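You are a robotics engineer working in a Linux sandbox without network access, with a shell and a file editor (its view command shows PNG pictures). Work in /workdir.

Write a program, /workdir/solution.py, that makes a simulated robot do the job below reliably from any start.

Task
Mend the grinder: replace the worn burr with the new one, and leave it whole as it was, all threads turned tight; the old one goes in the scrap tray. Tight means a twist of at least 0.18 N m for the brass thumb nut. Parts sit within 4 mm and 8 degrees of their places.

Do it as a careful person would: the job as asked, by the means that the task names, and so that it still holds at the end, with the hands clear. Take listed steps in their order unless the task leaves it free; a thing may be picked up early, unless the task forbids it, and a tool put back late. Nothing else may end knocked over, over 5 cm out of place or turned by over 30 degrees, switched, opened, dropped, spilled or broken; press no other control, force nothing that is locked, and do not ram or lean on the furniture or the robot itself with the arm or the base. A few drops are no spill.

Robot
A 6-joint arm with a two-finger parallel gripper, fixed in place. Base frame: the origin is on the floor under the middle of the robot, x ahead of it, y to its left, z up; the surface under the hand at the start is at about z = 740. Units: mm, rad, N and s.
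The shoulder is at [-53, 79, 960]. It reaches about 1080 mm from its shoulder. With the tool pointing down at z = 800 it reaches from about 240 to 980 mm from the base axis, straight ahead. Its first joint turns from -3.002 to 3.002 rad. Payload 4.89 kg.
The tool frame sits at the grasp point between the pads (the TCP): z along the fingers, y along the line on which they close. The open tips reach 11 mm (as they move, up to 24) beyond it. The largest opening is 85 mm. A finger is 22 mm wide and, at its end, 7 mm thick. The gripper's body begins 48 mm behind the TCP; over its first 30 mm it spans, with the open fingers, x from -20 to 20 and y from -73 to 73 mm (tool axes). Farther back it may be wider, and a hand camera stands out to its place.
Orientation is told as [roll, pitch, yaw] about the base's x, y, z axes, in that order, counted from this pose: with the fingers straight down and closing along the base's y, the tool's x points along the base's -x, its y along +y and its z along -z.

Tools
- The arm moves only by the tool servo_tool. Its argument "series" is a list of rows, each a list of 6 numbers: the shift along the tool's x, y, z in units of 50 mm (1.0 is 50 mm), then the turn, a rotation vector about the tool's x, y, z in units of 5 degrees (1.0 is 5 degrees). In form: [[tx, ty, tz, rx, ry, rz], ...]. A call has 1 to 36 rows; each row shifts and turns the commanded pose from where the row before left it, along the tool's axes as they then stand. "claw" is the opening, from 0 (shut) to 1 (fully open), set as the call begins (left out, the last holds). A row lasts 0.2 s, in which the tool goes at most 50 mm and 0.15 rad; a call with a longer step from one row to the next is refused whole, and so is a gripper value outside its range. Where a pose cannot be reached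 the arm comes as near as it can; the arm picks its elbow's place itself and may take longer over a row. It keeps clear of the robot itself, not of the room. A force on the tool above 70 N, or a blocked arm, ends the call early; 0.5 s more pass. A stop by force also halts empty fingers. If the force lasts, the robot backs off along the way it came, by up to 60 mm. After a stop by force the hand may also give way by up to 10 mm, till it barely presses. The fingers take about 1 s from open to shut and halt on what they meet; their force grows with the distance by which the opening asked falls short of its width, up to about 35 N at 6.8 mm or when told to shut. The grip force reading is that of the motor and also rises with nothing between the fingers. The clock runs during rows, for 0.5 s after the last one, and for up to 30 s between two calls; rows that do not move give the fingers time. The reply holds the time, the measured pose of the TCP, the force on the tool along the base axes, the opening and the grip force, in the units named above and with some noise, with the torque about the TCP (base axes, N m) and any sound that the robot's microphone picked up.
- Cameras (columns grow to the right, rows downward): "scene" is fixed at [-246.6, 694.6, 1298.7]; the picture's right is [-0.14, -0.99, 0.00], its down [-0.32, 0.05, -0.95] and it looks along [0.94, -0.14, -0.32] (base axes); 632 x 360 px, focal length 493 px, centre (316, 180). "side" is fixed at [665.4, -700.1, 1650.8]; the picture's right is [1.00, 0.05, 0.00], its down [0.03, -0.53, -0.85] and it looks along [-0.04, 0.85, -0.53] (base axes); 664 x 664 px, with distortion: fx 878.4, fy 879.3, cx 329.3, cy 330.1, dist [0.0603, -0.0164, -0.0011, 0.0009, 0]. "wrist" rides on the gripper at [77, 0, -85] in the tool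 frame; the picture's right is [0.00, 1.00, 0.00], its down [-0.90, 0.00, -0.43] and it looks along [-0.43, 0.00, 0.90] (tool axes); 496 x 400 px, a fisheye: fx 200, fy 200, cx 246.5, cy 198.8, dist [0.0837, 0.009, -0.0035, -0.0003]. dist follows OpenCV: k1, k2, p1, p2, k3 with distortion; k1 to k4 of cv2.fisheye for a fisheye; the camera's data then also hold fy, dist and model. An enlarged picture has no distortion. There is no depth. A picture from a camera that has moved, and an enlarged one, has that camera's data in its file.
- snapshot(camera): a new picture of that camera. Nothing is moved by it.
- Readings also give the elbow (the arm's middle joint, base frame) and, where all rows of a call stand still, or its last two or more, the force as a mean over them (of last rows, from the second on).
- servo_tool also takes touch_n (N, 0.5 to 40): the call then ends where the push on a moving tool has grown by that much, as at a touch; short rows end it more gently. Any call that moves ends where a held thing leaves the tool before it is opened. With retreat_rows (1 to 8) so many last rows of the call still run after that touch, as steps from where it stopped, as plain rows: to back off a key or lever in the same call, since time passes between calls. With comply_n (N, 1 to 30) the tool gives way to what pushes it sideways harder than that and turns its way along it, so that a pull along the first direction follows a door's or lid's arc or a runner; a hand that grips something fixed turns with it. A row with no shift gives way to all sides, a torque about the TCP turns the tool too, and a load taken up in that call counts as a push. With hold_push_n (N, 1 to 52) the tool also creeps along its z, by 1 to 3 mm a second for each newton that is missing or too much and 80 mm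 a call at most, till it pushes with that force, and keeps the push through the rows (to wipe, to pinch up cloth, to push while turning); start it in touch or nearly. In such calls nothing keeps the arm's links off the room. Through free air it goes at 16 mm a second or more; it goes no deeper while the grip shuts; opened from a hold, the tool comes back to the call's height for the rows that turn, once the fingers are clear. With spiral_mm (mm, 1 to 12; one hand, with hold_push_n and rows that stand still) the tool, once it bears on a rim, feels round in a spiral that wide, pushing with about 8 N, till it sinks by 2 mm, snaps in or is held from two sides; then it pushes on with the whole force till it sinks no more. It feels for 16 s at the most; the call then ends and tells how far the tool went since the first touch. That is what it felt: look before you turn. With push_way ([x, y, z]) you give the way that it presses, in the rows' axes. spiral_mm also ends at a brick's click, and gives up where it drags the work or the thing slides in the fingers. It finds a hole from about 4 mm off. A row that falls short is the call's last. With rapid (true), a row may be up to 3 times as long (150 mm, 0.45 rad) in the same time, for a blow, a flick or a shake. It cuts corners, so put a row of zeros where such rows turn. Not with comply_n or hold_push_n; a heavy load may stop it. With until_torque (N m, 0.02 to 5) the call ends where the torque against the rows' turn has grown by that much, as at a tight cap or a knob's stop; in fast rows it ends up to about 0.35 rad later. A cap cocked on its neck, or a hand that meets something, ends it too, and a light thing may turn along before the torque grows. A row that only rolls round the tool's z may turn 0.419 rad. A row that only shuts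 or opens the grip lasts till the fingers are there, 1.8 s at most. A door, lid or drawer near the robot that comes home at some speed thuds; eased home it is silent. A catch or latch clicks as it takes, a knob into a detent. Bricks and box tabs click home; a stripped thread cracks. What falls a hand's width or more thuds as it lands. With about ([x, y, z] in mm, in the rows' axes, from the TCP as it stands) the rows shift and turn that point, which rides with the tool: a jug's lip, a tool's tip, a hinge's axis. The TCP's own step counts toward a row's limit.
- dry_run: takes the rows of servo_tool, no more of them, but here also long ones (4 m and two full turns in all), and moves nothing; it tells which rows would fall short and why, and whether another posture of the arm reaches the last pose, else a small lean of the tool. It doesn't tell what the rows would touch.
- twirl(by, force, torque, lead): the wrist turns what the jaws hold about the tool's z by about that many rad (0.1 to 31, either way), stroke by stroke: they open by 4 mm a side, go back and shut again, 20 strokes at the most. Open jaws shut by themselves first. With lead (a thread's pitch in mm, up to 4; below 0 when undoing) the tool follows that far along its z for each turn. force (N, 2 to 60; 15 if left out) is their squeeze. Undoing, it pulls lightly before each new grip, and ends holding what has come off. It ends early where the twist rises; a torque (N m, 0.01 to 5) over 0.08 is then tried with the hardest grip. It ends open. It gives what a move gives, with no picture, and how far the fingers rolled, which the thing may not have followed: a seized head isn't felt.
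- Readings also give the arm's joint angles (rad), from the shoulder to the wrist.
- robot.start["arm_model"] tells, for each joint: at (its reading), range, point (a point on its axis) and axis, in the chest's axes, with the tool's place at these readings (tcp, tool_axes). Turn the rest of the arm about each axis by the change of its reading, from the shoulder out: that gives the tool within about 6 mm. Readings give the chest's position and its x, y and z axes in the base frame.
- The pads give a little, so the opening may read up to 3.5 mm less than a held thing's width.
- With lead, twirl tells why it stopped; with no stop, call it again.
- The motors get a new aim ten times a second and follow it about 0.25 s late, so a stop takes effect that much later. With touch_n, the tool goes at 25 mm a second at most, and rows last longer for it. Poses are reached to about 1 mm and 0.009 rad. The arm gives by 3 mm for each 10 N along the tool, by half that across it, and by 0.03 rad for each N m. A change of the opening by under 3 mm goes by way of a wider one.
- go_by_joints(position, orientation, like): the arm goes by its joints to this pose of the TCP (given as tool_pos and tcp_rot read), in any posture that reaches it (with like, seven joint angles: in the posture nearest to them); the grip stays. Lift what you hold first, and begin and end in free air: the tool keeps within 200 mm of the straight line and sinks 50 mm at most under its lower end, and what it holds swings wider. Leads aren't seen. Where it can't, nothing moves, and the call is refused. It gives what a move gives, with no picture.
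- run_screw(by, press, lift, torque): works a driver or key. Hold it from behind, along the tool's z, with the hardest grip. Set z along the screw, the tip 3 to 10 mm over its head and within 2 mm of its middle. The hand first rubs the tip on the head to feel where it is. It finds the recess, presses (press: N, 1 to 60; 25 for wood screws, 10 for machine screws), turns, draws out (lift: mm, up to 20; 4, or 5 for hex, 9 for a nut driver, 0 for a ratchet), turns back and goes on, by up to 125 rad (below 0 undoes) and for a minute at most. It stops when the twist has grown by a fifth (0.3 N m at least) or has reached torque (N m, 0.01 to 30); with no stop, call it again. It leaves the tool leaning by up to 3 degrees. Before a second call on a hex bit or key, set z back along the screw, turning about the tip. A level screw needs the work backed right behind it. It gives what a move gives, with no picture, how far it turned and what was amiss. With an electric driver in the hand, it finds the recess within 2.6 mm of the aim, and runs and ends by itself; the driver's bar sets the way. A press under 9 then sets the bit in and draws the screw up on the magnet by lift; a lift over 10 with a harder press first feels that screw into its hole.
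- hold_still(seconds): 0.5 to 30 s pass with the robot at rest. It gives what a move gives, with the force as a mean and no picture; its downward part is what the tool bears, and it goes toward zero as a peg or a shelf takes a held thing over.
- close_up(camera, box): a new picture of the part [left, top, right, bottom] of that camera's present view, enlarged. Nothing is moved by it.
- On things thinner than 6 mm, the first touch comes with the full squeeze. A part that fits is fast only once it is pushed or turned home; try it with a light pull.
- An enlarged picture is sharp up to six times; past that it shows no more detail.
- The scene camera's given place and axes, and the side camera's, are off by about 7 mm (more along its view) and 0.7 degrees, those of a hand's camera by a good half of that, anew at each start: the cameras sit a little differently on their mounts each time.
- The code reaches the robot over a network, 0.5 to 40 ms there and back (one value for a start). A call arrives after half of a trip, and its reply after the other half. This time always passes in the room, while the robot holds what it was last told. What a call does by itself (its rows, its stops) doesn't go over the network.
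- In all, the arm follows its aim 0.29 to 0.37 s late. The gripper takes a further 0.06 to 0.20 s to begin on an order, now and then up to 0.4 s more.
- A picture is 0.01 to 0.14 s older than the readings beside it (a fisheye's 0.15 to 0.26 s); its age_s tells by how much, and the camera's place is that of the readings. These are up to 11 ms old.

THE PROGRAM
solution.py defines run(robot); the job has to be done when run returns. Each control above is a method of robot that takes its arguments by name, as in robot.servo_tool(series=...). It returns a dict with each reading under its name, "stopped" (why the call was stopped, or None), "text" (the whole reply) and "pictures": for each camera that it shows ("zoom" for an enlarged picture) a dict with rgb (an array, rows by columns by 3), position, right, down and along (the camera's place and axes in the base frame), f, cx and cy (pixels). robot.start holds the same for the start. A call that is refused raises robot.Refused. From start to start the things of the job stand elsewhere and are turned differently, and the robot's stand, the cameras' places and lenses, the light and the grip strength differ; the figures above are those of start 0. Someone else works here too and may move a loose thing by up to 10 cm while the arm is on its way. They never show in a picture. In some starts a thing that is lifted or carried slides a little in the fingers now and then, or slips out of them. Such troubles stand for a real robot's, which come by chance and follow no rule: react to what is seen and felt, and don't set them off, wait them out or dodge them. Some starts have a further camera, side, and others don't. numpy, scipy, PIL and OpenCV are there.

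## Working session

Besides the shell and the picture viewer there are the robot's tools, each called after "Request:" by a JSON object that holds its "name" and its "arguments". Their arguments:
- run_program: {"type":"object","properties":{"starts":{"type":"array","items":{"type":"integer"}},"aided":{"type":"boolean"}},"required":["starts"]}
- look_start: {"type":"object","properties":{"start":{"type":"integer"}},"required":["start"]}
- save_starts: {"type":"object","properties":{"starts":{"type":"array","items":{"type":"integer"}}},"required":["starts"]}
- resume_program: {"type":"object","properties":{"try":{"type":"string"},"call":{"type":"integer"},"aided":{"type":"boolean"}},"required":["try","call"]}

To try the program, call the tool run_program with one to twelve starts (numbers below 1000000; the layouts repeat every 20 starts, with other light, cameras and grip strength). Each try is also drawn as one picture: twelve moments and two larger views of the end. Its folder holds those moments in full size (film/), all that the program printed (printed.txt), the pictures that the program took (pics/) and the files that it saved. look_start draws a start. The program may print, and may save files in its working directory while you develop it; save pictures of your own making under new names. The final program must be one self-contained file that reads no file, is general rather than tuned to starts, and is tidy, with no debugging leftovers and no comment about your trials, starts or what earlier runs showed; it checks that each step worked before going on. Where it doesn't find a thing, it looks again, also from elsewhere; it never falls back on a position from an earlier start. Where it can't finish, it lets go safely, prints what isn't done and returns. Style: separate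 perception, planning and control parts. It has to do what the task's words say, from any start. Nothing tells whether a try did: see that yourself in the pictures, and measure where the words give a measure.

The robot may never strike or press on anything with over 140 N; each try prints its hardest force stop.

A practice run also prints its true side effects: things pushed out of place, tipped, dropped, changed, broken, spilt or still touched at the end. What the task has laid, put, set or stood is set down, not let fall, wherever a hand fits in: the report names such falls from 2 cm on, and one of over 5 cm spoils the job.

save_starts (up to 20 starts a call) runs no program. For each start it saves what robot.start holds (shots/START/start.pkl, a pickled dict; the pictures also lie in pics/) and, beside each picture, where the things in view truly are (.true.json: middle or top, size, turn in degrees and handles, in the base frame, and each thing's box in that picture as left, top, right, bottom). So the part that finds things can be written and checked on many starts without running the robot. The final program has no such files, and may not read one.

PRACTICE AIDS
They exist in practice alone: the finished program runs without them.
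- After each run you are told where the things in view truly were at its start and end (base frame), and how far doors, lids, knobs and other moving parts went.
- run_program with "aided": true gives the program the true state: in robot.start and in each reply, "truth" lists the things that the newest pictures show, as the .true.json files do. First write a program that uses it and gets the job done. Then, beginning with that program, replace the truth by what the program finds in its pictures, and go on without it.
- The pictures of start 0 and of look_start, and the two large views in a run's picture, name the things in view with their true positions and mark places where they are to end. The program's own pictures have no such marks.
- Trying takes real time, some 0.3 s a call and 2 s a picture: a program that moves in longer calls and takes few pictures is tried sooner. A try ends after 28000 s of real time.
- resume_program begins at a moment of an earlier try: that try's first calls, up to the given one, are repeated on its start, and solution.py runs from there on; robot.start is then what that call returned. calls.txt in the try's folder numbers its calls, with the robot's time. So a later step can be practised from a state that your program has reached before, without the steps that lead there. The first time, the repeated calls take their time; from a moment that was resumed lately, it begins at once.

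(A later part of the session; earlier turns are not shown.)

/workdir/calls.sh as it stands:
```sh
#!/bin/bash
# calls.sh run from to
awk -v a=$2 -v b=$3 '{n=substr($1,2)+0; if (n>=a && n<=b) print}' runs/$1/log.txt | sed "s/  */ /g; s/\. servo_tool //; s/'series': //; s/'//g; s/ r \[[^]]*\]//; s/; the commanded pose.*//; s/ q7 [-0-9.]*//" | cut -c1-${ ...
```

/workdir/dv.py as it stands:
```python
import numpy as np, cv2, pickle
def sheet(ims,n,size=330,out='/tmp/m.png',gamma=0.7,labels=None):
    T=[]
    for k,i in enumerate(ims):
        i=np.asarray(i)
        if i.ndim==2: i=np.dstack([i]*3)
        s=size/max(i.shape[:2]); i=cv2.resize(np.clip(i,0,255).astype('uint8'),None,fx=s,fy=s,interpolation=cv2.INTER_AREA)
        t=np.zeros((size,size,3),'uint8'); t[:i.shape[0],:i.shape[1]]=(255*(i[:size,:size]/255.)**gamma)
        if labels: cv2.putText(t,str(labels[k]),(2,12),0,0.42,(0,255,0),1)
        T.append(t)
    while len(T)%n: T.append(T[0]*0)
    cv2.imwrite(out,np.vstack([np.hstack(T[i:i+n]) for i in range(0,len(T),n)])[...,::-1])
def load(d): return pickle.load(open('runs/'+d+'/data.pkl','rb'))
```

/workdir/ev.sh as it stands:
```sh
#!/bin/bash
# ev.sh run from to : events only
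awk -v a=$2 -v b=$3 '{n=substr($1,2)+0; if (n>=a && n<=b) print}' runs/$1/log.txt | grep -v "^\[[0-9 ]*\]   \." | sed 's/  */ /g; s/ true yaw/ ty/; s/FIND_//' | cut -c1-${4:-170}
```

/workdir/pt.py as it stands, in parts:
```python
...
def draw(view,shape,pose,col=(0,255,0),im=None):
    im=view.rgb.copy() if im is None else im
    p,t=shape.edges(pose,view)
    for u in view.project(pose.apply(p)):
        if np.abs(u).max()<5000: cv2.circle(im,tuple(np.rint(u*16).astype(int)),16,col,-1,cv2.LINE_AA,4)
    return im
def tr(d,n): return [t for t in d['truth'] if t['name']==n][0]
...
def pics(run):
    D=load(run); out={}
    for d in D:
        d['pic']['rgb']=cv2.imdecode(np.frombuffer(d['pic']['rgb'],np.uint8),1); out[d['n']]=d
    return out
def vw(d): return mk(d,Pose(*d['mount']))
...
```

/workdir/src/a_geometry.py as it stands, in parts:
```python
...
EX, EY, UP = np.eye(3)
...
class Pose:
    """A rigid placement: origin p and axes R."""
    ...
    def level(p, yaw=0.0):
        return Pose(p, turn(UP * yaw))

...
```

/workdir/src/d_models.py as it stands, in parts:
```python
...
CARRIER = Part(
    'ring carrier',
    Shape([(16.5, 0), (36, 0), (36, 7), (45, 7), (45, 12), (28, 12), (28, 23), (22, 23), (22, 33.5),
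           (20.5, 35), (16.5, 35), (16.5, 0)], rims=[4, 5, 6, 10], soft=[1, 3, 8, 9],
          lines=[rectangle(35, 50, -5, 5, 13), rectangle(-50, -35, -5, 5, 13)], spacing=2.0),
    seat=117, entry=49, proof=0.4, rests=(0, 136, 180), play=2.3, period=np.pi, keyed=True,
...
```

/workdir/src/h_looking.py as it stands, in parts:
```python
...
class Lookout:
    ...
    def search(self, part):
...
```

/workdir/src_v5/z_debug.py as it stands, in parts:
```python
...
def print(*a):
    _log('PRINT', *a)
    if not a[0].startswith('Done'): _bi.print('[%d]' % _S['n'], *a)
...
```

Request:
{"name": "run_program", "arguments": {"starts": [160,161,162,163,164,165,166,167,168,170,171,176], "aided": true}}

```text
start 160: the program ran to its end; ended at 1545 s after 530 calls; force stops 0; side effects: none; picture: runs/031_start160/film.png
truly, at the start (base frame, mm): new burr middle [573.0, 485.0, 752.0], turned -158.0 degrees; ring carrier middle [689.0, 456.0, 874.0], turned -45.0 degrees; hopper gasket middle [689.0, 456.0, 874.0], turned -45.0 degrees; grinder hopper middle [689.0, 456.0, 922.0], turned -45.0 degrees; grinder lid middle [689.0, 456.0, 972.0], turned -45.0 degrees; scrap tray top [944.0, 287.0, 744.0], turned -45.0 degrees
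truly, at the end (base frame, mm): new burr middle [573.0, 485.0, 752.0], turned -158.0 degrees; bean auger middle [450.0, 557.0, 746.0], turned -10.0 degrees; ring carrier middle [550.0, 657.0, 757.0], turned -45.0 degrees; hopper gasket middle [550.0, 657.0, 757.0], turned -45.0 degrees; grinder hopper middle [510.0, 296.0, 782.0], turned -39.0 degrees; grinder lid middle [729.0, 236.0, 754.0], turned -75.0 degrees; brass thumb nut middle [449.0, 417.0, 747.0], turned -32.0 degrees; worn burr middle [802.0, 708.0, 760.0], turned -39.0 degrees; scrap tray top [944.0, 287.0, 744.0], turned -45.0 degrees
[174] Trying again: the part slipped out of the fingers.
[199] Trying again: the part slipped out of the fingers.
[529] Stopped: the worn burr is not to be seen. Not done: put the worn burr in the scrap tray; fit the new burr; fit the auger; fit the thumb nut; fit the ring carrier; fit the hopper; fit the lid.

start 161: the program ran to its end; ended at 1111 s after 356 calls; force stops 0; side effects: none; picture: runs/031_start161/film.png
truly, at the start (base frame, mm): new burr middle [403.0, 489.0, 752.0], turned -35.0 degrees; ring carrier middle [583.0, 421.0, 874.0], turned -45.0 degrees; hopper gasket middle [583.0, 421.0, 874.0], turned -45.0 degrees; grinder hopper middle [583.0, 421.0, 922.0], turned -45.0 degrees; grinder lid middle [583.0, 421.0, 972.0], turned -45.0 degrees; scrap tray top [838.0, 251.0, 744.0], turned -45.0 degrees
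truly, at the end (base frame, mm): new burr middle [583.0, 421.0, 867.0], turned -43.0 degrees; ring carrier middle [583.0, 421.0, 874.0], turned -46.0 degrees; hopper gasket middle [583.0, 422.0, 874.0], turned -46.0 degrees; grinder hopper middle [583.0, 421.0, 922.0], turned -47.0 degrees; grinder lid middle [582.0, 421.0, 972.0], turned -45.0 degrees; worn burr middle [836.0, 250.0, 756.0], turned -72.0 degrees; scrap tray top [838.0, 251.0, 744.0], turned -45.0 degrees; coffee grinder middle [563.0, 400.0, 821.0], turned -45.0 degrees

start 162: the program ran to its end; ended at 971 s after 345 calls; force stops 0; side effects: none; picture: runs/031_start162/film.png
truly, at the start (base frame, mm): new burr middle [770.0, 105.0, 752.0], turned 81.0 degrees; ring carrier middle [660.0, -15.0, 874.0], turned -90.0 degrees; hopper gasket middle [660.0, -15.0, 874.0], turned -90.0 degrees; grinder hopper middle [660.0, -15.0, 922.0], turned -90.0 degrees; grinder lid middle [660.0, -15.0, 972.0], turned -90.0 degrees; scrap tray top [720.0, -315.0, 744.0], turned -90.0 degrees
truly, at the end (base frame, mm): new burr middle [660.0, -15.0, 867.0], turned 67.0 degrees; ring carrier middle [660.0, -15.0, 874.0], turned -90.0 degrees; hopper gasket middle [660.0, -15.0, 874.0], turned -90.0 degrees; grinder hopper middle [660.0, -16.0, 922.0], turned -91.0 degrees; grinder lid middle [660.0, -15.0, 972.0], turned -90.0 degrees; worn burr middle [717.0, -314.0, 756.0], turned -98.0 degrees; scrap tray top [720.0, -315.0, 744.0], turned -90.0 degrees; coffee grinder middle [631.0, -15.0, 821.0], turned -90.0 degrees

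start 163: the program ran to its end; ended at 983 s after 343 calls; force stops 0; side effects: none; picture: runs/031_start163/film.png
truly, at the start (base frame, mm): new burr middle [594.0, 451.0, 752.0], turned 86.0 degrees; ring carrier middle [654.0, 350.0, 874.0], turned -45.0 degrees; hopper gasket middle [654.0, 350.0, 874.0], turned -45.0 degrees; grinder hopper middle [654.0, 350.0, 922.0], turned -45.0 degrees; grinder lid middle [654.0, 350.0, 972.0], turned -45.0 degrees; scrap tray top [909.0, 180.0, 744.0], turned -45.0 degrees
truly, at the end (base frame, mm): new burr middle [654.0, 351.0, 867.0], turned 153.0 degrees; ring carrier middle [655.0, 350.0, 874.0], turned -45.0 degrees; hopper gasket middle [655.0, 350.0, 874.0], turned -45.0 degrees; grinder hopper middle [655.0, 350.0, 922.0], turned -45.0 degrees; grinder lid middle [655.0, 350.0, 972.0], turned -45.0 degrees; worn burr middle [909.0, 181.0, 756.0], turned -61.0 degrees; scrap tray top [909.0, 180.0, 744.0], turned -45.0 degrees

start 164: the program ran to its end; ended at 976 s after 326 calls; force stops 0; side effects: none; picture: runs/031_start164/film.png
truly, at the start (base frame, mm): new burr middle [472.0, 385.0, 752.0], turned -171.0 degrees; ring carrier middle [654.0, 421.0, 874.0], turned -45.0 degrees; hopper gasket middle [654.0, 421.0, 874.0], turned -45.0 degrees; grinder hopper middle [654.0, 421.0, 922.0], turned -45.0 degrees; grinder lid middle [654.0, 421.0, 972.0], turned -45.0 degrees; scrap tray top [909.0, 251.0, 744.0], turned -45.0 degrees
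truly, at the end (base frame, mm): new burr middle [655.0, 421.0, 867.0], turned -171.0 degrees; ring carrier middle [654.0, 421.0, 874.0], turned -45.0 degrees; hopper gasket middle [654.0, 421.0, 874.0], turned -45.0 degrees; grinder hopper middle [654.0, 421.0, 922.0], turned -46.0 degrees; grinder lid middle [653.0, 421.0, 972.0], turned -45.0 degrees; worn burr middle [908.0, 250.0, 756.0], turned -66.0 degrees; scrap tray top [909.0, 251.0, 744.0], turned -45.0 degrees

start 165: the program ran to its end; ended at 984 s after 328 calls; force stops 0; side effects: none; picture: runs/031_start165/film.png
truly, at the start (base frame, mm): new burr middle [-13.0, 498.0, 752.0], turned 72.0 degrees; ring carrier middle [165.0, 660.0, 874.0], turned 0.0 degrees; hopper gasket middle [165.0, 660.0, 874.0], turned 0.0 degrees; grinder hopper middle [165.0, 660.0, 922.0], turned 0.0 degrees; grinder lid middle [165.0, 660.0, 972.0], turned 0.0 degrees; scrap tray top [465.0, 720.0, 744.0], turned 0.0 degrees
truly, at the end (base frame, mm): new burr middle [165.0, 661.0, 867.0], turned 57.0 degrees; ring carrier middle [165.0, 661.0, 874.0], turned 0.0 degrees; hopper gasket middle [165.0, 661.0, 874.0], turned 0.0 degrees; grinder hopper middle [165.0, 661.0, 922.0], turned 0.0 degrees; grinder lid middle [165.0, 660.0, 972.0], turned 0.0 degrees; worn burr middle [464.0, 717.0, 756.0], turned -15.0 degrees; scrap tray top [465.0, 720.0, 744.0], turned 0.0 degrees; coffee grinder middle [165.0, 631.0, 821.0], turned 0.0 degrees

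start 166: the program ran to its end; ended at 1170 s after 388 calls; force stops 0; side effects: none; picture: runs/031_start166/film.png
truly, at the start (base frame, mm): new burr middle [522.0, 527.0, 752.0], turned -90.0 degrees; ring carrier middle [619.0, 456.0, 874.0], turned -45.0 degrees; hopper gasket middle [619.0, 456.0, 874.0], turned -45.0 degrees; grinder hopper middle [619.0, 456.0, 922.0], turned -45.0 degrees; grinder lid middle [619.0, 456.0, 972.0], turned -45.0 degrees; scrap tray top [873.0, 287.0, 744.0], turned -45.0 degrees
truly, at the end (base frame, mm): new burr middle [619.0, 456.0, 867.0], turned -42.0 degrees; ring carrier middle [619.0, 457.0, 874.0], turned -45.0 degrees; hopper gasket middle [620.0, 457.0, 874.0], turned -45.0 degrees; grinder hopper middle [619.0, 457.0, 922.0], turned -46.0 degrees; grinder lid middle [619.0, 457.0, 972.0], turned -46.0 degrees; worn burr middle [873.0, 287.0, 756.0], turned -72.0 degrees; scrap tray top [873.0, 287.0, 744.0], turned -45.0 degrees
[302] Trying again: the ring carrier does not go down to its seat.

start 167: the program ran to its end; ended at 969 s after 327 calls; force stops 0; side effects: none; picture: runs/031_start167/film.png
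truly, at the start (base frame, mm): new burr middle [274.0, 518.0, 752.0], turned 108.0 degrees; ring carrier middle [619.0, 527.0, 874.0], turned -45.0 degrees; hopper gasket middle [619.0, 527.0, 874.0], turned -45.0 degrees; grinder hopper middle [619.0, 527.0, 922.0], turned -45.0 degrees; grinder lid middle [619.0, 527.0, 972.0], turned -45.0 degrees; scrap tray top [873.0, 357.0, 744.0], turned -45.0 degrees
truly, at the end (base frame, mm): new burr middle [619.0, 527.0, 867.0], turned 79.0 degrees; ring carrier middle [619.0, 527.0, 874.0], turned -44.0 degrees; hopper gasket middle [619.0, 527.0, 874.0], turned -44.0 degrees; grinder hopper middle [620.0, 526.0, 922.0], turned -46.0 degrees; grinder lid middle [619.0, 527.0, 972.0], turned -45.0 degrees; worn burr middle [872.0, 358.0, 756.0], turned -65.0 degrees; scrap tray top [873.0, 357.0, 744.0], turned -45.0 degrees

start 168: the program ran to its end; ended at 993 s after 346 calls; force stops 0; side effects: none; picture: runs/031_start168/film.png
truly, at the start (base frame, mm): new burr middle [516.0, 215.0, 752.0], turned 1.0 degrees; ring carrier middle [654.0, 350.0, 874.0], turned -45.0 degrees; hopper gasket middle [654.0, 350.0, 874.0], turned -45.0 degrees; grinder hopper middle [654.0, 350.0, 922.0], turned -45.0 degrees; grinder lid middle [654.0, 350.0, 972.0], turned -45.0 degrees; scrap tray top [909.0, 180.0, 744.0], turned -45.0 degrees
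truly, at the end (base frame, mm): new burr middle [655.0, 350.0, 867.0], turned 2.0 degrees; ring carrier middle [654.0, 350.0, 874.0], turned -45.0 degrees; hopper gasket middle [654.0, 350.0, 874.0], turned -45.0 degrees; grinder hopper middle [654.0, 350.0, 922.0], turned -45.0 degrees; grinder lid middle [654.0, 350.0, 972.0], turned -45.0 degrees; worn burr middle [909.0, 181.0, 756.0], turned -58.0 degrees; scrap tray top [909.0, 180.0, 744.0], turned -45.0 degrees

start 170: the program ran to its end; ended at 1045 s after 341 calls; force stops 0; side effects: none; picture: runs/031_start170/film.png
truly, at the start (base frame, mm): new burr middle [292.0, 376.0, 752.0], turned 147.0 degrees; ring carrier middle [548.0, 456.0, 874.0], turned -45.0 degrees; hopper gasket middle [548.0, 456.0, 874.0], turned -45.0 degrees; grinder hopper middle [548.0, 456.0, 922.0], turned -45.0 degrees; grinder lid middle [548.0, 456.0, 972.0], turned -45.0 degrees; scrap tray top [803.0, 286.0, 744.0], turned -45.0 degrees
truly, at the end (base frame, mm): new burr middle [549.0, 456.0, 867.0], turned 138.0 degrees; ring carrier middle [548.0, 456.0, 874.0], turned -46.0 degrees; hopper gasket middle [548.0, 456.0, 874.0], turned -46.0 degrees; grinder hopper middle [548.0, 456.0, 922.0], turned -46.0 degrees; grinder lid middle [549.0, 455.0, 972.0], turned -45.0 degrees; worn burr middle [799.0, 284.0, 756.0], turned -70.0 degrees; scrap tray top [803.0, 286.0, 744.0], turned -45.0 degrees; coffee grinder middle [527.0, 435.0, 821.0], turned -45.0 degrees

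start 171: the program ran to its end; ended at 1135 s after 379 calls; force stops 0; side effects: none; picture: runs/031_start171/film.png
truly, at the start (base frame, mm): new burr middle [302.0, 560.0, 752.0], turned 135.0 degrees; ring carrier middle [583.0, 492.0, 874.0], turned -45.0 degrees; hopper gasket middle [583.0, 492.0, 874.0], turned -45.0 degrees; grinder hopper middle [583.0, 492.0, 922.0], turned -45.0 degrees; grinder lid middle [583.0, 492.0, 972.0], turned -45.0 degrees; scrap tray top [838.0, 322.0, 744.0], turned -45.0 degrees
truly, at the end (base frame, mm): new burr middle [584.0, 492.0, 867.0], turned 102.0 degrees; ring carrier middle [582.0, 492.0, 874.0], turned -45.0 degrees; hopper gasket middle [583.0, 492.0, 874.0], turned -45.0 degrees; grinder hopper middle [582.0, 491.0, 922.0], turned -44.0 degrees; grinder lid middle [583.0, 491.0, 972.0], turned -45.0 degrees; worn burr middle [838.0, 322.0, 756.0], turned -73.0 degrees; scrap tray top [838.0, 322.0, 744.0], turned -45.0 degrees
[137] Trying again: the thumb nut is not between the fingers.

start 176: the program ran to its end; ended at 947 s after 330 calls; force stops 0; side effects: none; picture: runs/031_start176/film.png
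truly, at the start (base frame, mm): new burr middle [406.0, 308.0, 752.0], turned 119.0 degrees; ring carrier middle [689.0, 385.0, 874.0], turned -45.0 degrees; hopper gasket middle [689.0, 385.0, 874.0], turned -45.0 degrees; grinder hopper middle [689.0, 385.0, 922.0], turned -45.0 degrees; grinder lid middle [689.0, 385.0, 972.0], turned -45.0 degrees; scrap tray top [944.0, 216.0, 744.0], turned -45.0 degrees
truly, at the end (base frame, mm): new burr middle [689.0, 385.0, 867.0], turned 104.0 degrees; ring carrier middle [689.0, 385.0, 874.0], turned -46.0 degrees; hopper gasket middle [689.0, 386.0, 874.0], turned -46.0 degrees; grinder hopper middle [690.0, 385.0, 922.0], turned -44.0 degrees; grinder lid middle [689.0, 386.0, 972.0], turned -45.0 degrees; worn burr middle [942.0, 213.0, 756.0], turned -56.0 degrees; scrap tray top [944.0, 216.0, 744.0], turned -45.0 degrees
```

```bash
cd /workdir && ./ev.sh 031_start160 165 530 175 | head -70
```

```text
[168 500] PART worn burr v2 q 0.83 [689.41 456.56 854.1 ] yaw -44.6 tilt 0.0 ERR [ 0.41 0.56 -0.9 ] ty -45.0 tilt 0 (@168)
[168 500] PICKUP worn burr top ('[689.41 456.56 879.08] yaw -149.6 tilt 180.0', 35, 'choice', 0)
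[174 516] PRINT Trying again: the part slipped out of the fingers.
[184 537] ANYHOW worn burr v4 at [ 0. 0. 148.] reach 62 q 0.81 G[ -0. -1. 127.] [688.93 456.44 854.31] yaw -0.0 tilt 0.2 ERR [-0.09 0.4 -0.69] ty -33.0 tilt 0 (@184)
[193 564] ANYHOW worn burr v4 at [ -0. -1. 127.] reach 10 q 0.81 G[ -0. -1. 128.] [688.97 456.3 855.01] yaw 0.0 tilt 0.0 ERR [-0.03 0.3 0.01] ty -33.0 tilt 0 (@193)
[193 564] PICKUP worn burr top ('[688.97 456.3 879.08] yaw -149.4 tilt 180.0', 35, 'choice', 0)
[199 588] PRINT Trying again: the part slipped out of the fingers.
[202 592] STRANGE_SPOTS []
[204 596] FIXTURE GRINDER_BODY q 0.56 [688.4 454.67 739.1 ] yaw 44.8 tilt 0.0
[204 596] FIXTURE GRINDER_BODY q 0.73 [688.54 454.13 739.1 ] yaw 133.0 tilt 0.0
[204 596] FIXTURE GRINDER_BODY q 0.56 [688.42 454.71 739.1 ] yaw -134.9 tilt 0.0
[204 596] FIXTURE GRINDER_BODY q 0.85 [688.65 454.75 739.1 ] yaw -44.4 tilt 0.0
[210 608] FIXTURE TRAY q 0.85 [939.17 284.11 739.1 ] yaw -45.1 tilt 0.0
[210 608] FIXTURE CARD q 0.88 [627.9 779.57 739.1 ] yaw -47.8 tilt 0.0
[212 623] STRANGE_SPOTS [array([552., 320.])]
[220 640] ANYHOW worn burr v4 at [ -2. -194. 19.] reach 21 q 0.25 G[ -3. -206. 20.] [553.39 315.88 756.53] yaw -35.5 tilt 75.3 ERR [-259.46 -396.25 -0.43] ty -39.0 tilt 90 (@2
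[222 648] STRANGE_SPOTS []
[224 653] STRANGE_SPOTS [array([1185., 517.])]
[228 662] ANYHOW worn burr v2 at [311. 391. 19.] reach 21 q 0.00 GNone None 
[230 670] STRANGE_SPOTS [array([475., 255.])]
[238 688] ANYHOW worn burr v4 at [ -11. -295. 19.] reach 21 q 0.21 G[ -14. -276. 41.] [494.01 279.17 781.28] yaw -46.6 tilt 93.4 ERR [-316.24 -437.51 20.56] ty -39.0 tilt 90 (
[240 696] STRANGE_SPOTS [array([540., 335.])]
[248 717] ANYHOW worn burr v4 at [ -21. -192. 19.] reach 21 q 0.21 G[ -14. -204. 17.] [526.94 314.67 753.84] yaw -42.0 tilt 81.5 ERR [-265.26 -386.64 -4.38] ty -39.0 tilt 90 (
[250 726] STRANGE_SPOTS [array([455., 268.]), array([ 562., 1131.])]
[258 747] ANYHOW worn burr v4 at [ -34. -299. 19.] reach 21 q 0.19 G[ -29. -274. 15.] [465.4 278.1 754.13] yaw -70.5 tilt 89.5 ERR [-325.18 -426.21 -5.76] ty -39.0 tilt 90 (@2
[262 761] ANYHOW worn burr v2 at [-564. 390. 19.] reach 21 q 0.00 GNone None 
[264 766] STRANGE_SPOTS [array([456., 287.])]
[272 787] ANYHOW worn burr v4 at [ -47. -285. 19.] reach 21 q 0.20 G[ -40. -265. 21.] [462.85 299.23 759.09] yaw 63.7 tilt 87.2 ERR [-327.57 -411.87 -0.31] ty -39.0 tilt 90 (@
[281 812] ANYHOW worn burr v4 at [ 0. 0. 148.] reach 62 q 0.25 G[ 6. 18. 134.] [716.33 471.04 877.5 ] yaw -105.0 tilt 112.7 ERR [ -95.38 -242.27 112.87] ty -39.0 tilt 90 (@211
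[290 840] ANYHOW worn burr v4 at [299. 52. 19.] reach 62 q 0.00 GNone None 
[299 866] ANYHOW worn burr v4 at [ 0. -95. 19.] reach 62 q 0.00 GNone None 
[308 892] ANYHOW worn burr v4 at [95. -0. 19.] reach 62 q 0.00 GNone None 
[317 920] ANYHOW worn burr v4 at [-95. -0. 19.] reach 62 q 0.00 GNone None 
[326 946] ANYHOW worn burr v4 at [ 0. 95. 19.] reach 62 q 0.00 GNone None 
[335 973] ANYHOW worn burr v4 at [232. 12. 19.] reach 62 q 0.00 GNone None 
[337 982] FIXTURE GRINDER_BODY q 0.46 [609.54 380.38 739.1 ] yaw 43.2 tilt 0.0
[337 982] FIXTURE GRINDER_BODY q 0.80 [688.67 454.82 739.1 ] yaw 132.6 tilt 0.0
[337 982] FIXTURE GRINDER_BODY q 0.57 [688.53 455.45 739.1 ] yaw -135.2 tilt 0.0
[337 982] FIXTURE GRINDER_BODY q 0.86 [688.66 455.38 739.1 ] yaw -44.6 tilt 0.0
[343 994] FIXTURE TRAY q 0.70 [931.22 276.15 739.1 ] yaw -42.1 tilt 0.0
[343 994] FIXTURE CARD q 0.90 [628.13 779.36 739.1 ] yaw -47.8 tilt 0.0
[345 1010] STRANGE_SPOTS [array([552., 319.]), array([955., 355.])]
[353 1027] ANYHOW worn burr v4 at [ -1. -194. 19.] reach 21 q 0.29 G[ 7. -216. 23.] [554.71 298.45 758.98] yaw -2.0 tilt 74.6 ERR [-258.86 -409.6 2.17] ty -39.0 tilt 90 (@211)
[362 1053] ANYHOW worn burr v4 at [260. 114. 19.] reach 21 q 0.00 GNone None 
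[364 1061] STRANGE_SPOTS []
[366 1064] STRANGE_SPOTS [array([550., 323.])]
[374 1082] ANYHOW worn burr v4 at [ -5. -194. 19.] reach 21 q 0.25 G[ -4. -205. 20.] [530.47 312.73 759.67] yaw -117.6 tilt 93.9 ERR [-259.6 -394.32 -1.16] ty -39.0 tilt 90 (@
[376 1093] STRANGE_SPOTS [array([949., 358.])]
[384 1109] ANYHOW worn burr v4 at [254. 112. 19.] reach 21 q 0.00 GNone None 
[386 1118] STRANGE_SPOTS [array([996., 707.]), array([490., 243.])]
[390 1128] ANYHOW worn burr v2 at [ 42. 394. 19.] reach 21 q 0.00 GNone None 
[398 1151] ANYHOW worn burr v4 at [ 8. -292. 19.] reach 21 q 0.19 G[ 1. -272. 30.] [494.04 251.52 767.83] yaw -19.6 tilt 82.8 ERR [-303.28 -445.53 9.33] ty -39.0 tilt 90 (@211
[400 1159] STRANGE_SPOTS [array([1209., 495.]), array([965., 347.])]
[408 1179] ANYHOW worn burr v4 at [274. 115. 19.] reach 21 q 0.00 GNone None 
[410 1188] STRANGE_SPOTS []
[412 1193] STRANGE_SPOTS []
[414 1197] STRANGE_SPOTS [array([470., 260.])]
[422 1217] ANYHOW worn burr v4 at [ -18. -294. 19.] reach 21 q 0.22 G[ -26. -275. 22.] [466.63 275.59 761.1 ] yaw -74.0 tilt 89.8 ERR [-323.81 -429.2 1.14] ty -39.0 tilt 90 (@
[424 1227] STRANGE_SPOTS [array([483., 249.])]
[432 1245] ANYHOW worn burr v4 at [ -1. -293. 19.] reach 21 q 0.21 G[ -18. -279. 17.] [484.59 281.95 755.34] yaw -19.2 tilt 86.0 ERR [-321.6 -437.27 -3.82] ty -39.0 tilt 90 (@
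[434 1253] STRANGE_SPOTS [array([518., 347.])]
[442 1272] ANYHOW worn burr v4 at [ -45. -198. 19.] reach 21 q 0.21 G[ -31. -204. 30.] [528.48 343.97 772.2 ] yaw -29.1 tilt 103.6 ERR [-278.26 -374.68 9.38] ty -39.0 tilt 90 
[444 1282] STRANGE_SPOTS [array([961., 347.])]
[452 1299] ANYHOW worn burr v4 at [270. 112. 19.] reach 21 q 0.00 GNone None 
[454 1308] STRANGE_SPOTS [array([ 587., 1144.])]
[457 1317] STRANGE_SPOTS [array([460., 270.])]
[465 1341] ANYHOW worn burr v4 at [ -32. -294. 19.] reach 21 q 0.21 G[ -18. -278. 25.] [475.85 267.79 754.27] yaw -5.2 tilt 31.2 ERR [-321.03 -436.71 4.54] ty -39.0 tilt 90 (@
[467 1350] STRANGE_SPOTS [array([ 566., 1154.])]
[475 1369] ANYHOW worn burr v4 at [ 0. 0. 148.] reach 62 q 0.25 G[ 6. 18. 133.] [716.09 470.25 877. ] yaw -107.2 tilt 114.1 ERR [ -95.62 -242.81 112.1 ] ty -39.0 tilt 90 (@211
[484 1398] ANYHOW worn burr v4 at [299. 41. 19.] reach 62 q 0.00 GNone None 
```

View /workdir/runs/031_start160/film.png

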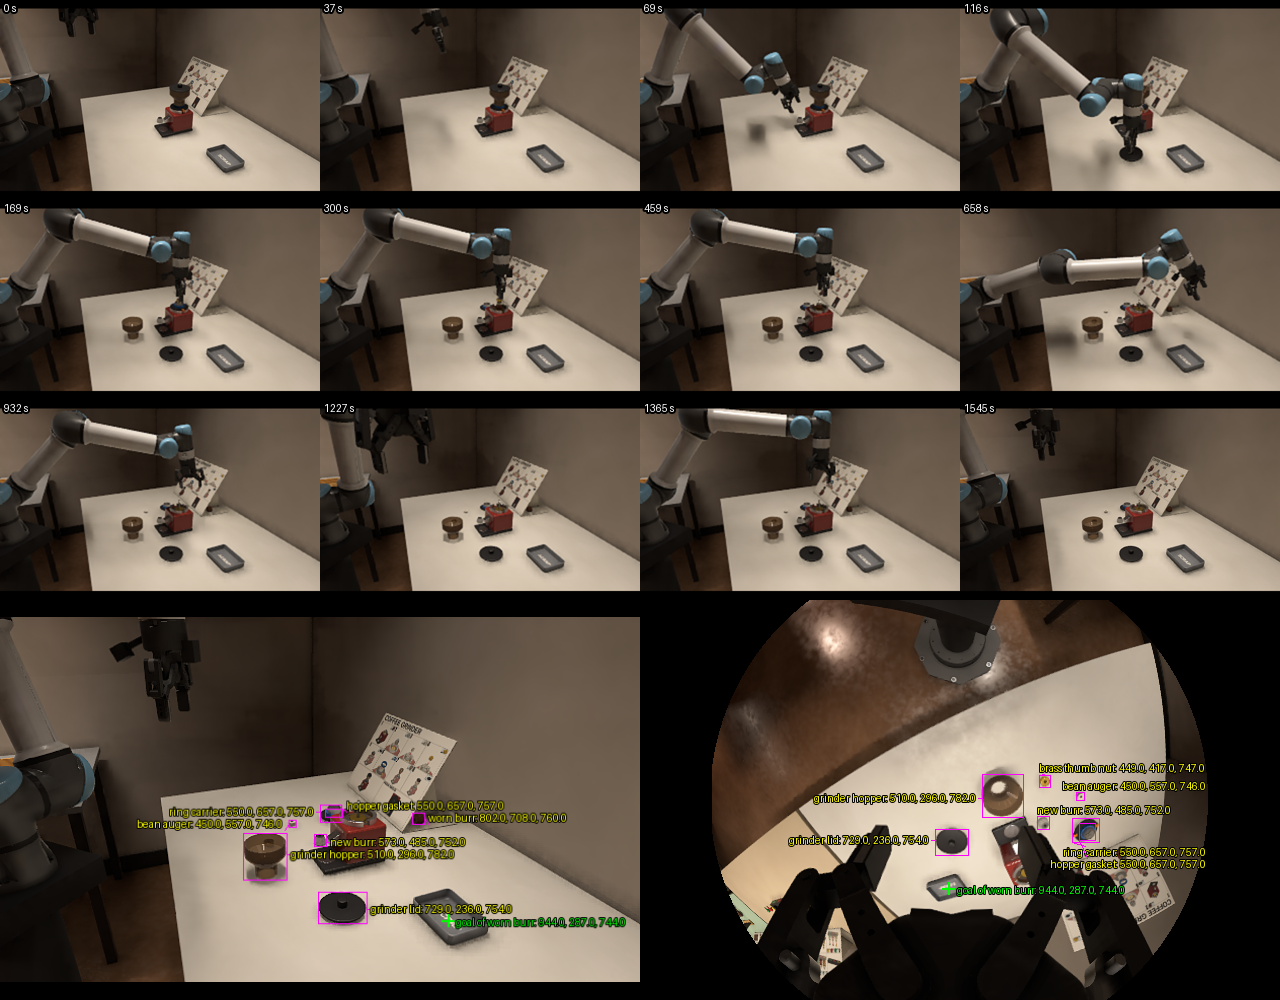

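```bash
cd /workdir && cat > t36.py <<'E'
import re,glob,numpy as np
for f in sorted(glob.glob('runs/02[2-6]_*/log.txt')+glob.glob('runs/03*/log.txt')):
    L=open(f).read().split('\n')
    if any(' DROP ' in l for l in L): continue
    for i,l in enumerate(L):
        if 'PRINT Trying' in l and ('slipped' in l or 'not between' in l):
            j=max(k for k in range(i) if 'PICKUP' in L[k]); part=re.search(r'PICKUP (.*?) (top|any)',L[j])[1]
            P=lambda s: np.array(re.search(r" p \[(.*?)\]",s)[1].replace(',',' ').split(),float)
            mv=[k for k in range(j,i) if ' p [' in L[k]]
            g=[k for k in mv if "'claw': 0.0" in L[k]]
            if not g: continue
            a,b=P(L[g[-1]]),P(L[mv[-1]])
            fol=[re.search(r'tilt (\d+) \(@',x) for x in L[i:i+90] if re.search('FIND_(PART|ANYHOW) '+part,x) and 'ERR' in x][:1]
            print(f.split('/')[1],part,'from z %.0f'%(a[2]-740),'stop z %.0f'%(b[2]-740),'gone %.0f'%np.hypot(*(a-b)[:2]),'tilt after',fol and fol[0] and fol[0][1])
E
python3 t36.py; ./calls.sh 031_start160 194 199 170; ./calls.sh 031_start166 283 303 200
```

```text
026_start105 worn burr from z 138 stop z 158 gone 226 tilt after 0
026_start5 thumb nut from z 28 stop z 180 gone 93 tilt after 0
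026_start5 thumb nut from z 28 stop z 87 gone 2 tilt after 0
026_start8 thumb nut from z 187 stop z 150 gone 84 tilt after 30
026_start8 thumb nut from z 27 stop z 102 gone 17 tilt after 0
030_start142 new burr from z 25 stop z 184 gone 110 tilt after 0
030_start144 ring carrier from z 47 stop z 214 gone 189 tilt after 7
030_start159 ring carrier from z 45 stop z 103 gone 1 tilt after 0
031_start160 worn burr from z 139 stop z 193 gone 0 tilt after 0
031_start160 worn burr from z 140 stop z 146 gone 231 tilt after 90
031_start171 thumb nut from z 192 stop z 201 gone 1 tilt after 0
[194 573] {23, claw: 0.55} p [688.8, 457.5, 917.6] e [-0.17 1.2 2.18] F [-0.3, -0.44, 0.01] T [-0.01, -0.02, 0.01] w 47.4 0.1 cpu 3.2
[195 575] {7} p [688.8, 456.6, 909.4] e [-0.17 0.3 1.98] F [-0.18, 0.06, -0.27] T [0.04, -0.03, -0.04] w 47.4 0.0 
[196 578] {14, touch_n: 6} p [688.2, 455.8, 879.7] e [-0.75 -0.54 0.62] F [0.14, -0.01, -0.32] T [0.01, 0.0, -0.01] w 47.4 0.0 
[197 580] {1, claw: 0.0} p [688.2, 455.9, 879.8] e [-0.75 -0.44 0.72] F [-0.03, -0.05, -0.21] T [-0.07, -0.03, -0.02] w 35.7 37.3 
[198 584] {19, touch_n: 8} p [688.5, 456.1, 934.0] e [-0.45 -0.24 1.56] F [-0.15, 0.2, -1.29] T [0.05, -0.03, -0.04] w 35.7 36.9 
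[199 588] {21} p [860.9, 301.9, 886.0] e [-36.43 34. 12.86] F [1.2, -2.5, -2.1] T [0.1, 0.04, 0.01] w 0.3 29.9 [heard: thud, stopped in row 17: the held thing left the to
[199 588] PRINT Trying again: the part slipped out of the fingers.
[283 881] {7} p [618.1, 455.8, 957.5] e [0.11 0.09 0.09] F [-0.02, 0.0, -1.54] T [0.03, 0.0, 0.0] w 44.3 34.4 
[283 881] BRING ring carrier height 903.4
[284 887] {34, touch_n: 5} p [618.3, 455.9, 910.2] e [ 0.29 0.18 13.79] F [0.3, -0.1, 0.0] T [0.0, 0.03, 0.03] w 44.3 34.3 ["stopped in row 28: the force on the tool changed by as much as was asked
[285 897] {3, hold_push_n: 8, spiral_mm: 3} p [618.8, 458.5, 909.9] e [ 0.79 2.78 -0.3 ] F [-0.87, -1.69, 6.08] T [-0.03, -0.1, 0.03] w 44.3 33.8 [the tool went since the first touch: [0.4, 2.5, -0.4]
[286 898] {10, touch_n: 5} p [618.6, 458.4, 909.9] e [-0.2 -0.1 13.49] F [0.5, 0.0, 0.4] T [0.01, 0.0, -0.01] w 44.3 34.6 ["stopped in row 4: the force on the tool changed by as much as was asked
[287 906] {3, hold_push_n: 8, spiral_mm: 3} p [617.9, 453.3, 909.6] e [-0.9 -5.2 -0.3] F [-0.74, -1.59, 5.85] T [-0.01, -0.04, -0.02] w 44.3 34.1 [the tool went since the first touch: [-0.8, -5.2, -0.
[288 907] {10, touch_n: 5} p [617.9, 453.3, 909.6] e [ 0. 0. 13.19] F [-0.5, -0.2, 0.4] T [0.0, 0.0, 0.01] w 44.3 34.4 ["stopped in row 4: the force on the tool changed by as much as was asked
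[289 913] {3, hold_push_n: 8, spiral_mm: 3} p [617.9, 458.5, 909.3] e [ 0. 5.2 -0.3] F [0.04, 0.56, 6.1] T [0.02, 0.01, 0.02] w 44.3 34.1 [the tool went since the first touch: [0.1, 5.2, -0.1], stoppe
[290 914] {10, touch_n: 5} p [617.4, 458.4, 909.2] e [-0.5 -0.1 12.79] F [0.5, -1.2, -0.5] T [0.04, 0.02, -0.02] w 44.3 34.8 ["stopped in row 4: the force on the tool changed by as much as was asked
[291 919] {19, touch_n: 8} p [618.0, 459.2, 960.9] e [0.1 0.7 0.12] F [-0.44, 0.06, -1.85] T [0.01, -0.01, -0.02] w 44.3 34.5 
[292 922] {10} p [618.0, 456.5, 968.4] e [ 0.01 0.79 -0.01] F [0.13, -0.03, -1.76] T [0.02, -0.02, 0.02] w 44.3 34.2 
[293 922] . close_up {camera: wrist, box: [150, 135, 346, 331]} 
[293 922] FIND_IN_HAND ring carrier q 0.76 slid [ 0.27 -0.02 -0.92] tipped 0.0 spin 0.3 ERR [ 0.31 -0.37 0.07] true yaw -34.0 tilt 0 (@293)
[294 924] {7} p [618.0, 456.3, 956.1] e [-0.13 0.36 -0.39] F [0.16, -0.21, -1.93] T [0.0, 0.02, -0.02] w 44.3 34.0 
[294 924] BRING ring carrier height 902.5
[295 930] {34, touch_n: 5} p [618.5, 456.6, 909.1] e [ 0.39 0.6 13.61] F [-0.8, -0.1, -0.1] T [-0.05, -0.11, -0.03] w 44.3 34.0 ["stopped in row 28: the force on the tool changed by as much as was ask
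[296 947] {3, hold_push_n: 8, spiral_mm: 3} p [617.6, 458.3, 908.3] e [-0.51 2.3 -0.8 ] F [-0.17, -0.9, 6.0] T [-0.26, -0.18, -0.1] w 44.3 34.3 [the tool went since the first touch: [-0.9, 1.8, -0.8]]
[297 949] {10, touch_n: 5} p [617.9, 458.3, 908.3] e [ 0.3 0. 12.81] F [-1.3, -2.0, 1.5] T [-0.07, -0.02, 0.04] w 44.3 34.4 ["stopped in row 3: the force on the tool changed by as much as was asked
[298 960] {3, hold_push_n: 8, spiral_mm: 3} p [619.3, 458.5, 908.3] e [1.7 0.2 0. ] F [0.51, -1.36, 5.91] T [0.05, 0.05, 0.03] w 44.3 34.6 [the tool went since the first touch: [1.4, 0.2, 0.0], stoppe
[299 961] {10, touch_n: 5} p [619.3, 458.5, 908.3] e [ 0. 0. 12.81] F [0.5, -0.2, 0.3] T [-0.03, 0.0, -0.02] w 44.3 34.6 ["stopped in row 4: the force on the tool changed by as much as was asked
[300 968] {3, hold_push_n: 8, spiral_mm: 3} p [618.9, 453.1, 908.5] e [-0.4 -5.4 0.2] F [-1.15, -1.41, 6.04] T [0.02, 0.01, 0.03] w 44.3 34.4 [the tool went since the first touch: [-0.2, -5.2, 0.0], s
[301 970] {10, touch_n: 5} p [619.0, 453.1, 908.5] e [ 0.1 0. 13.01] F [1.1, 0.6, 0.1] T [0.03, 0.0, -0.02] w 44.3 34.2 ["stopped in row 4: the force on the tool changed by as much as was asked
[302 974] {19, touch_n: 8} p [619.4, 453.6, 959.3] e [ 0.5 0.5 -0.59] F [-0.09, -0.08, -1.56] T [0.02, -0.03, 0.01] w 44.3 34.6 
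[302 974] PRINT Trying again: the ring carrier does not go down to its seat.
[303 976] {7, touch_n: 8} p [619.5, 453.2, 967.5] e [ 0.6 0.1 -0.39] F [-0.4, 0.04, -2.01] T [0.0, 0.03, 0.03] w 44.3 33.8 
```

```bash
cd /workdir && ./ev.sh 031_start166 268 345 190; grep -h "IN_HAND ring" runs/03*/log.txt | awk '{for(i=1;i<=NF;i++){ if($i=="spin") s=$(i+1); if($i=="true") t=$(i+2); if($i=="q") q=$(i+1)}; if (substr($1,2)+0>200) printf "%s/%s/%s ", q,s,t}'; cat > /tmp/t.py <<'E'
from pt import *
D=pics('031_start166'); ims=[]
for n in (274,276,282,293):
    n=min(D,key=lambda k:abs(k-n)); d=D[n]; v=vw(d); t=tr(d,'ring carrier')
    pose=Pose.level(np.array(t['centre'])-17.5*UP,np.radians(t['yaw']))
    ims.append(draw(v,CARRIER.shape,pose))
sheet(ims,4,size=375,labels=list('abcd'),gamma=0.8)
E
cp /tmp/t.py t37.py; python3 t37.py
```

```text
[270 854] PART thumb nut v2 q 0.86 [618.54 456.11 890.61] yaw 32.2 tilt 2.1 ERR [-0.25 0.29 0.11] ty -127.0 tilt 0 (@270)
[270 854] MOVE_GRINDER [618.54 456.11 739.67] yaw -45.0 tilt 0.0
[270 854] PRINT Done: fit the thumb nut.
[274 859] PART ring carrier v2 q 0.78 [378.36 416.11 739.67] yaw -49.0 tilt 0.0 ERR [0.36 0.11 0.17] ty -49.0 tilt 0 (@274)
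[274 859] PICKUP ring carrier top ('[378.36 416.11 786.47] yaw -139.0 tilt 180.0', 44, 'choice', 0)
[281 877] IN_HAND ring carrier q 0.75 slid [-0.64 -0.23 -0.06] tipped 0.0 spin -11.1 ERR [-0.19 0.36 -0.04] ty -45.0 tilt 0 (@281)
[283 881] BRING ring carrier height 903.4
[293 922] IN_HAND ring carrier q 0.76 slid [ 0.27 -0.02 -0.92] tipped 0.0 spin 0.3 ERR [ 0.31 -0.37 0.07] ty -34.0 tilt 0 (@293)
[294 924] BRING ring carrier height 902.5
[302 974] PRINT Trying again: the ring carrier does not go down to its seat.
[305 982] IN_HAND ring carrier q 0.76 slid [ 0.07 0.05 -0.85] tipped 0.0 spin -0.5 ERR [-0.35 0.32 -0.37] ty -36.0 tilt 0 (@305)
[307 986] BRING ring carrier height 784.6
[314 996] PART ring carrier v2 q 0.74 [418.95 496.53 739.67] yaw -63.3 tilt 0.0 ERR [-0.05 -0.47 0.17] ty -50.0 tilt 0 (@314)
[318 1001] PART thumb nut v2 q 0.85 [618.89 456.36 890.67] yaw 32.2 tilt 0.0 ERR [-0.11 0.36 0.17] ty -127.0 tilt 0 (@318)
[318 1001] MOVE_GRINDER [618.89 456.36 739.67] yaw -45.0 tilt 0.0
[322 1007] PART ring carrier v2 q 0.78 [419.09 496.56 739.67] yaw -64.3 tilt 0.0 ERR [ 0.09 -0.44 0.17] ty -50.0 tilt 0 (@322)
[322 1007] PICKUP ring carrier top ('[419.09 496.56 786.47] yaw -139.3 tilt 180.0', 44, 'choice', 0)
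[329 1024] IN_HAND ring carrier q 0.78 slid [-0.08 -0.19 -0.22] tipped 0.0 spin 1.1 ERR [ 0.68 -0.33 -0.48] ty -31.0 tilt 0 (@329)
[330 1026] BRING ring carrier height 903.2
[340 1075] IN_HAND ring carrier q 0.76 slid [ 0.1 -0.04 -1.43] tipped 0.0 spin 10.9 ERR [ 0.28 -0.16 -0.56] ty -34.0 tilt 1 (@340)
[342 1080] BRING ring carrier height 901.8
0.77/-1.2/-45.0 0.83/8.0/-38.0 0.80/0.8/-90.0 0.85/0.4/-45.0 0.73/0.5/-45.0 0.84/0.6/-45.0 0.84/0.5/-45.0 0.72/0.4/-90.0 0.83/0.6/-45.0 0.78/-1.2/-45.0 0.82/0.8/-90.0 0.74/-6.1/-45.0 0.83/0.5/-45.0 0.74/0.2/-90.0 0.84/0.0/-45.0 0.70/-0.4/-45.0 0.76/-0.3/0.0 0.75/-11.1/-45.0 0.76/0.3/-34.0 0.76/-0.5/-36.0 0.78/1.1/-31.0 0.76/10.9/-34.0 0.82/-1.3/-45.0 0.82/0.3/-45.0 0.77/0.9/-45.0 0.81/0.6/-45.0 0.86/0.8/-45.0 
```

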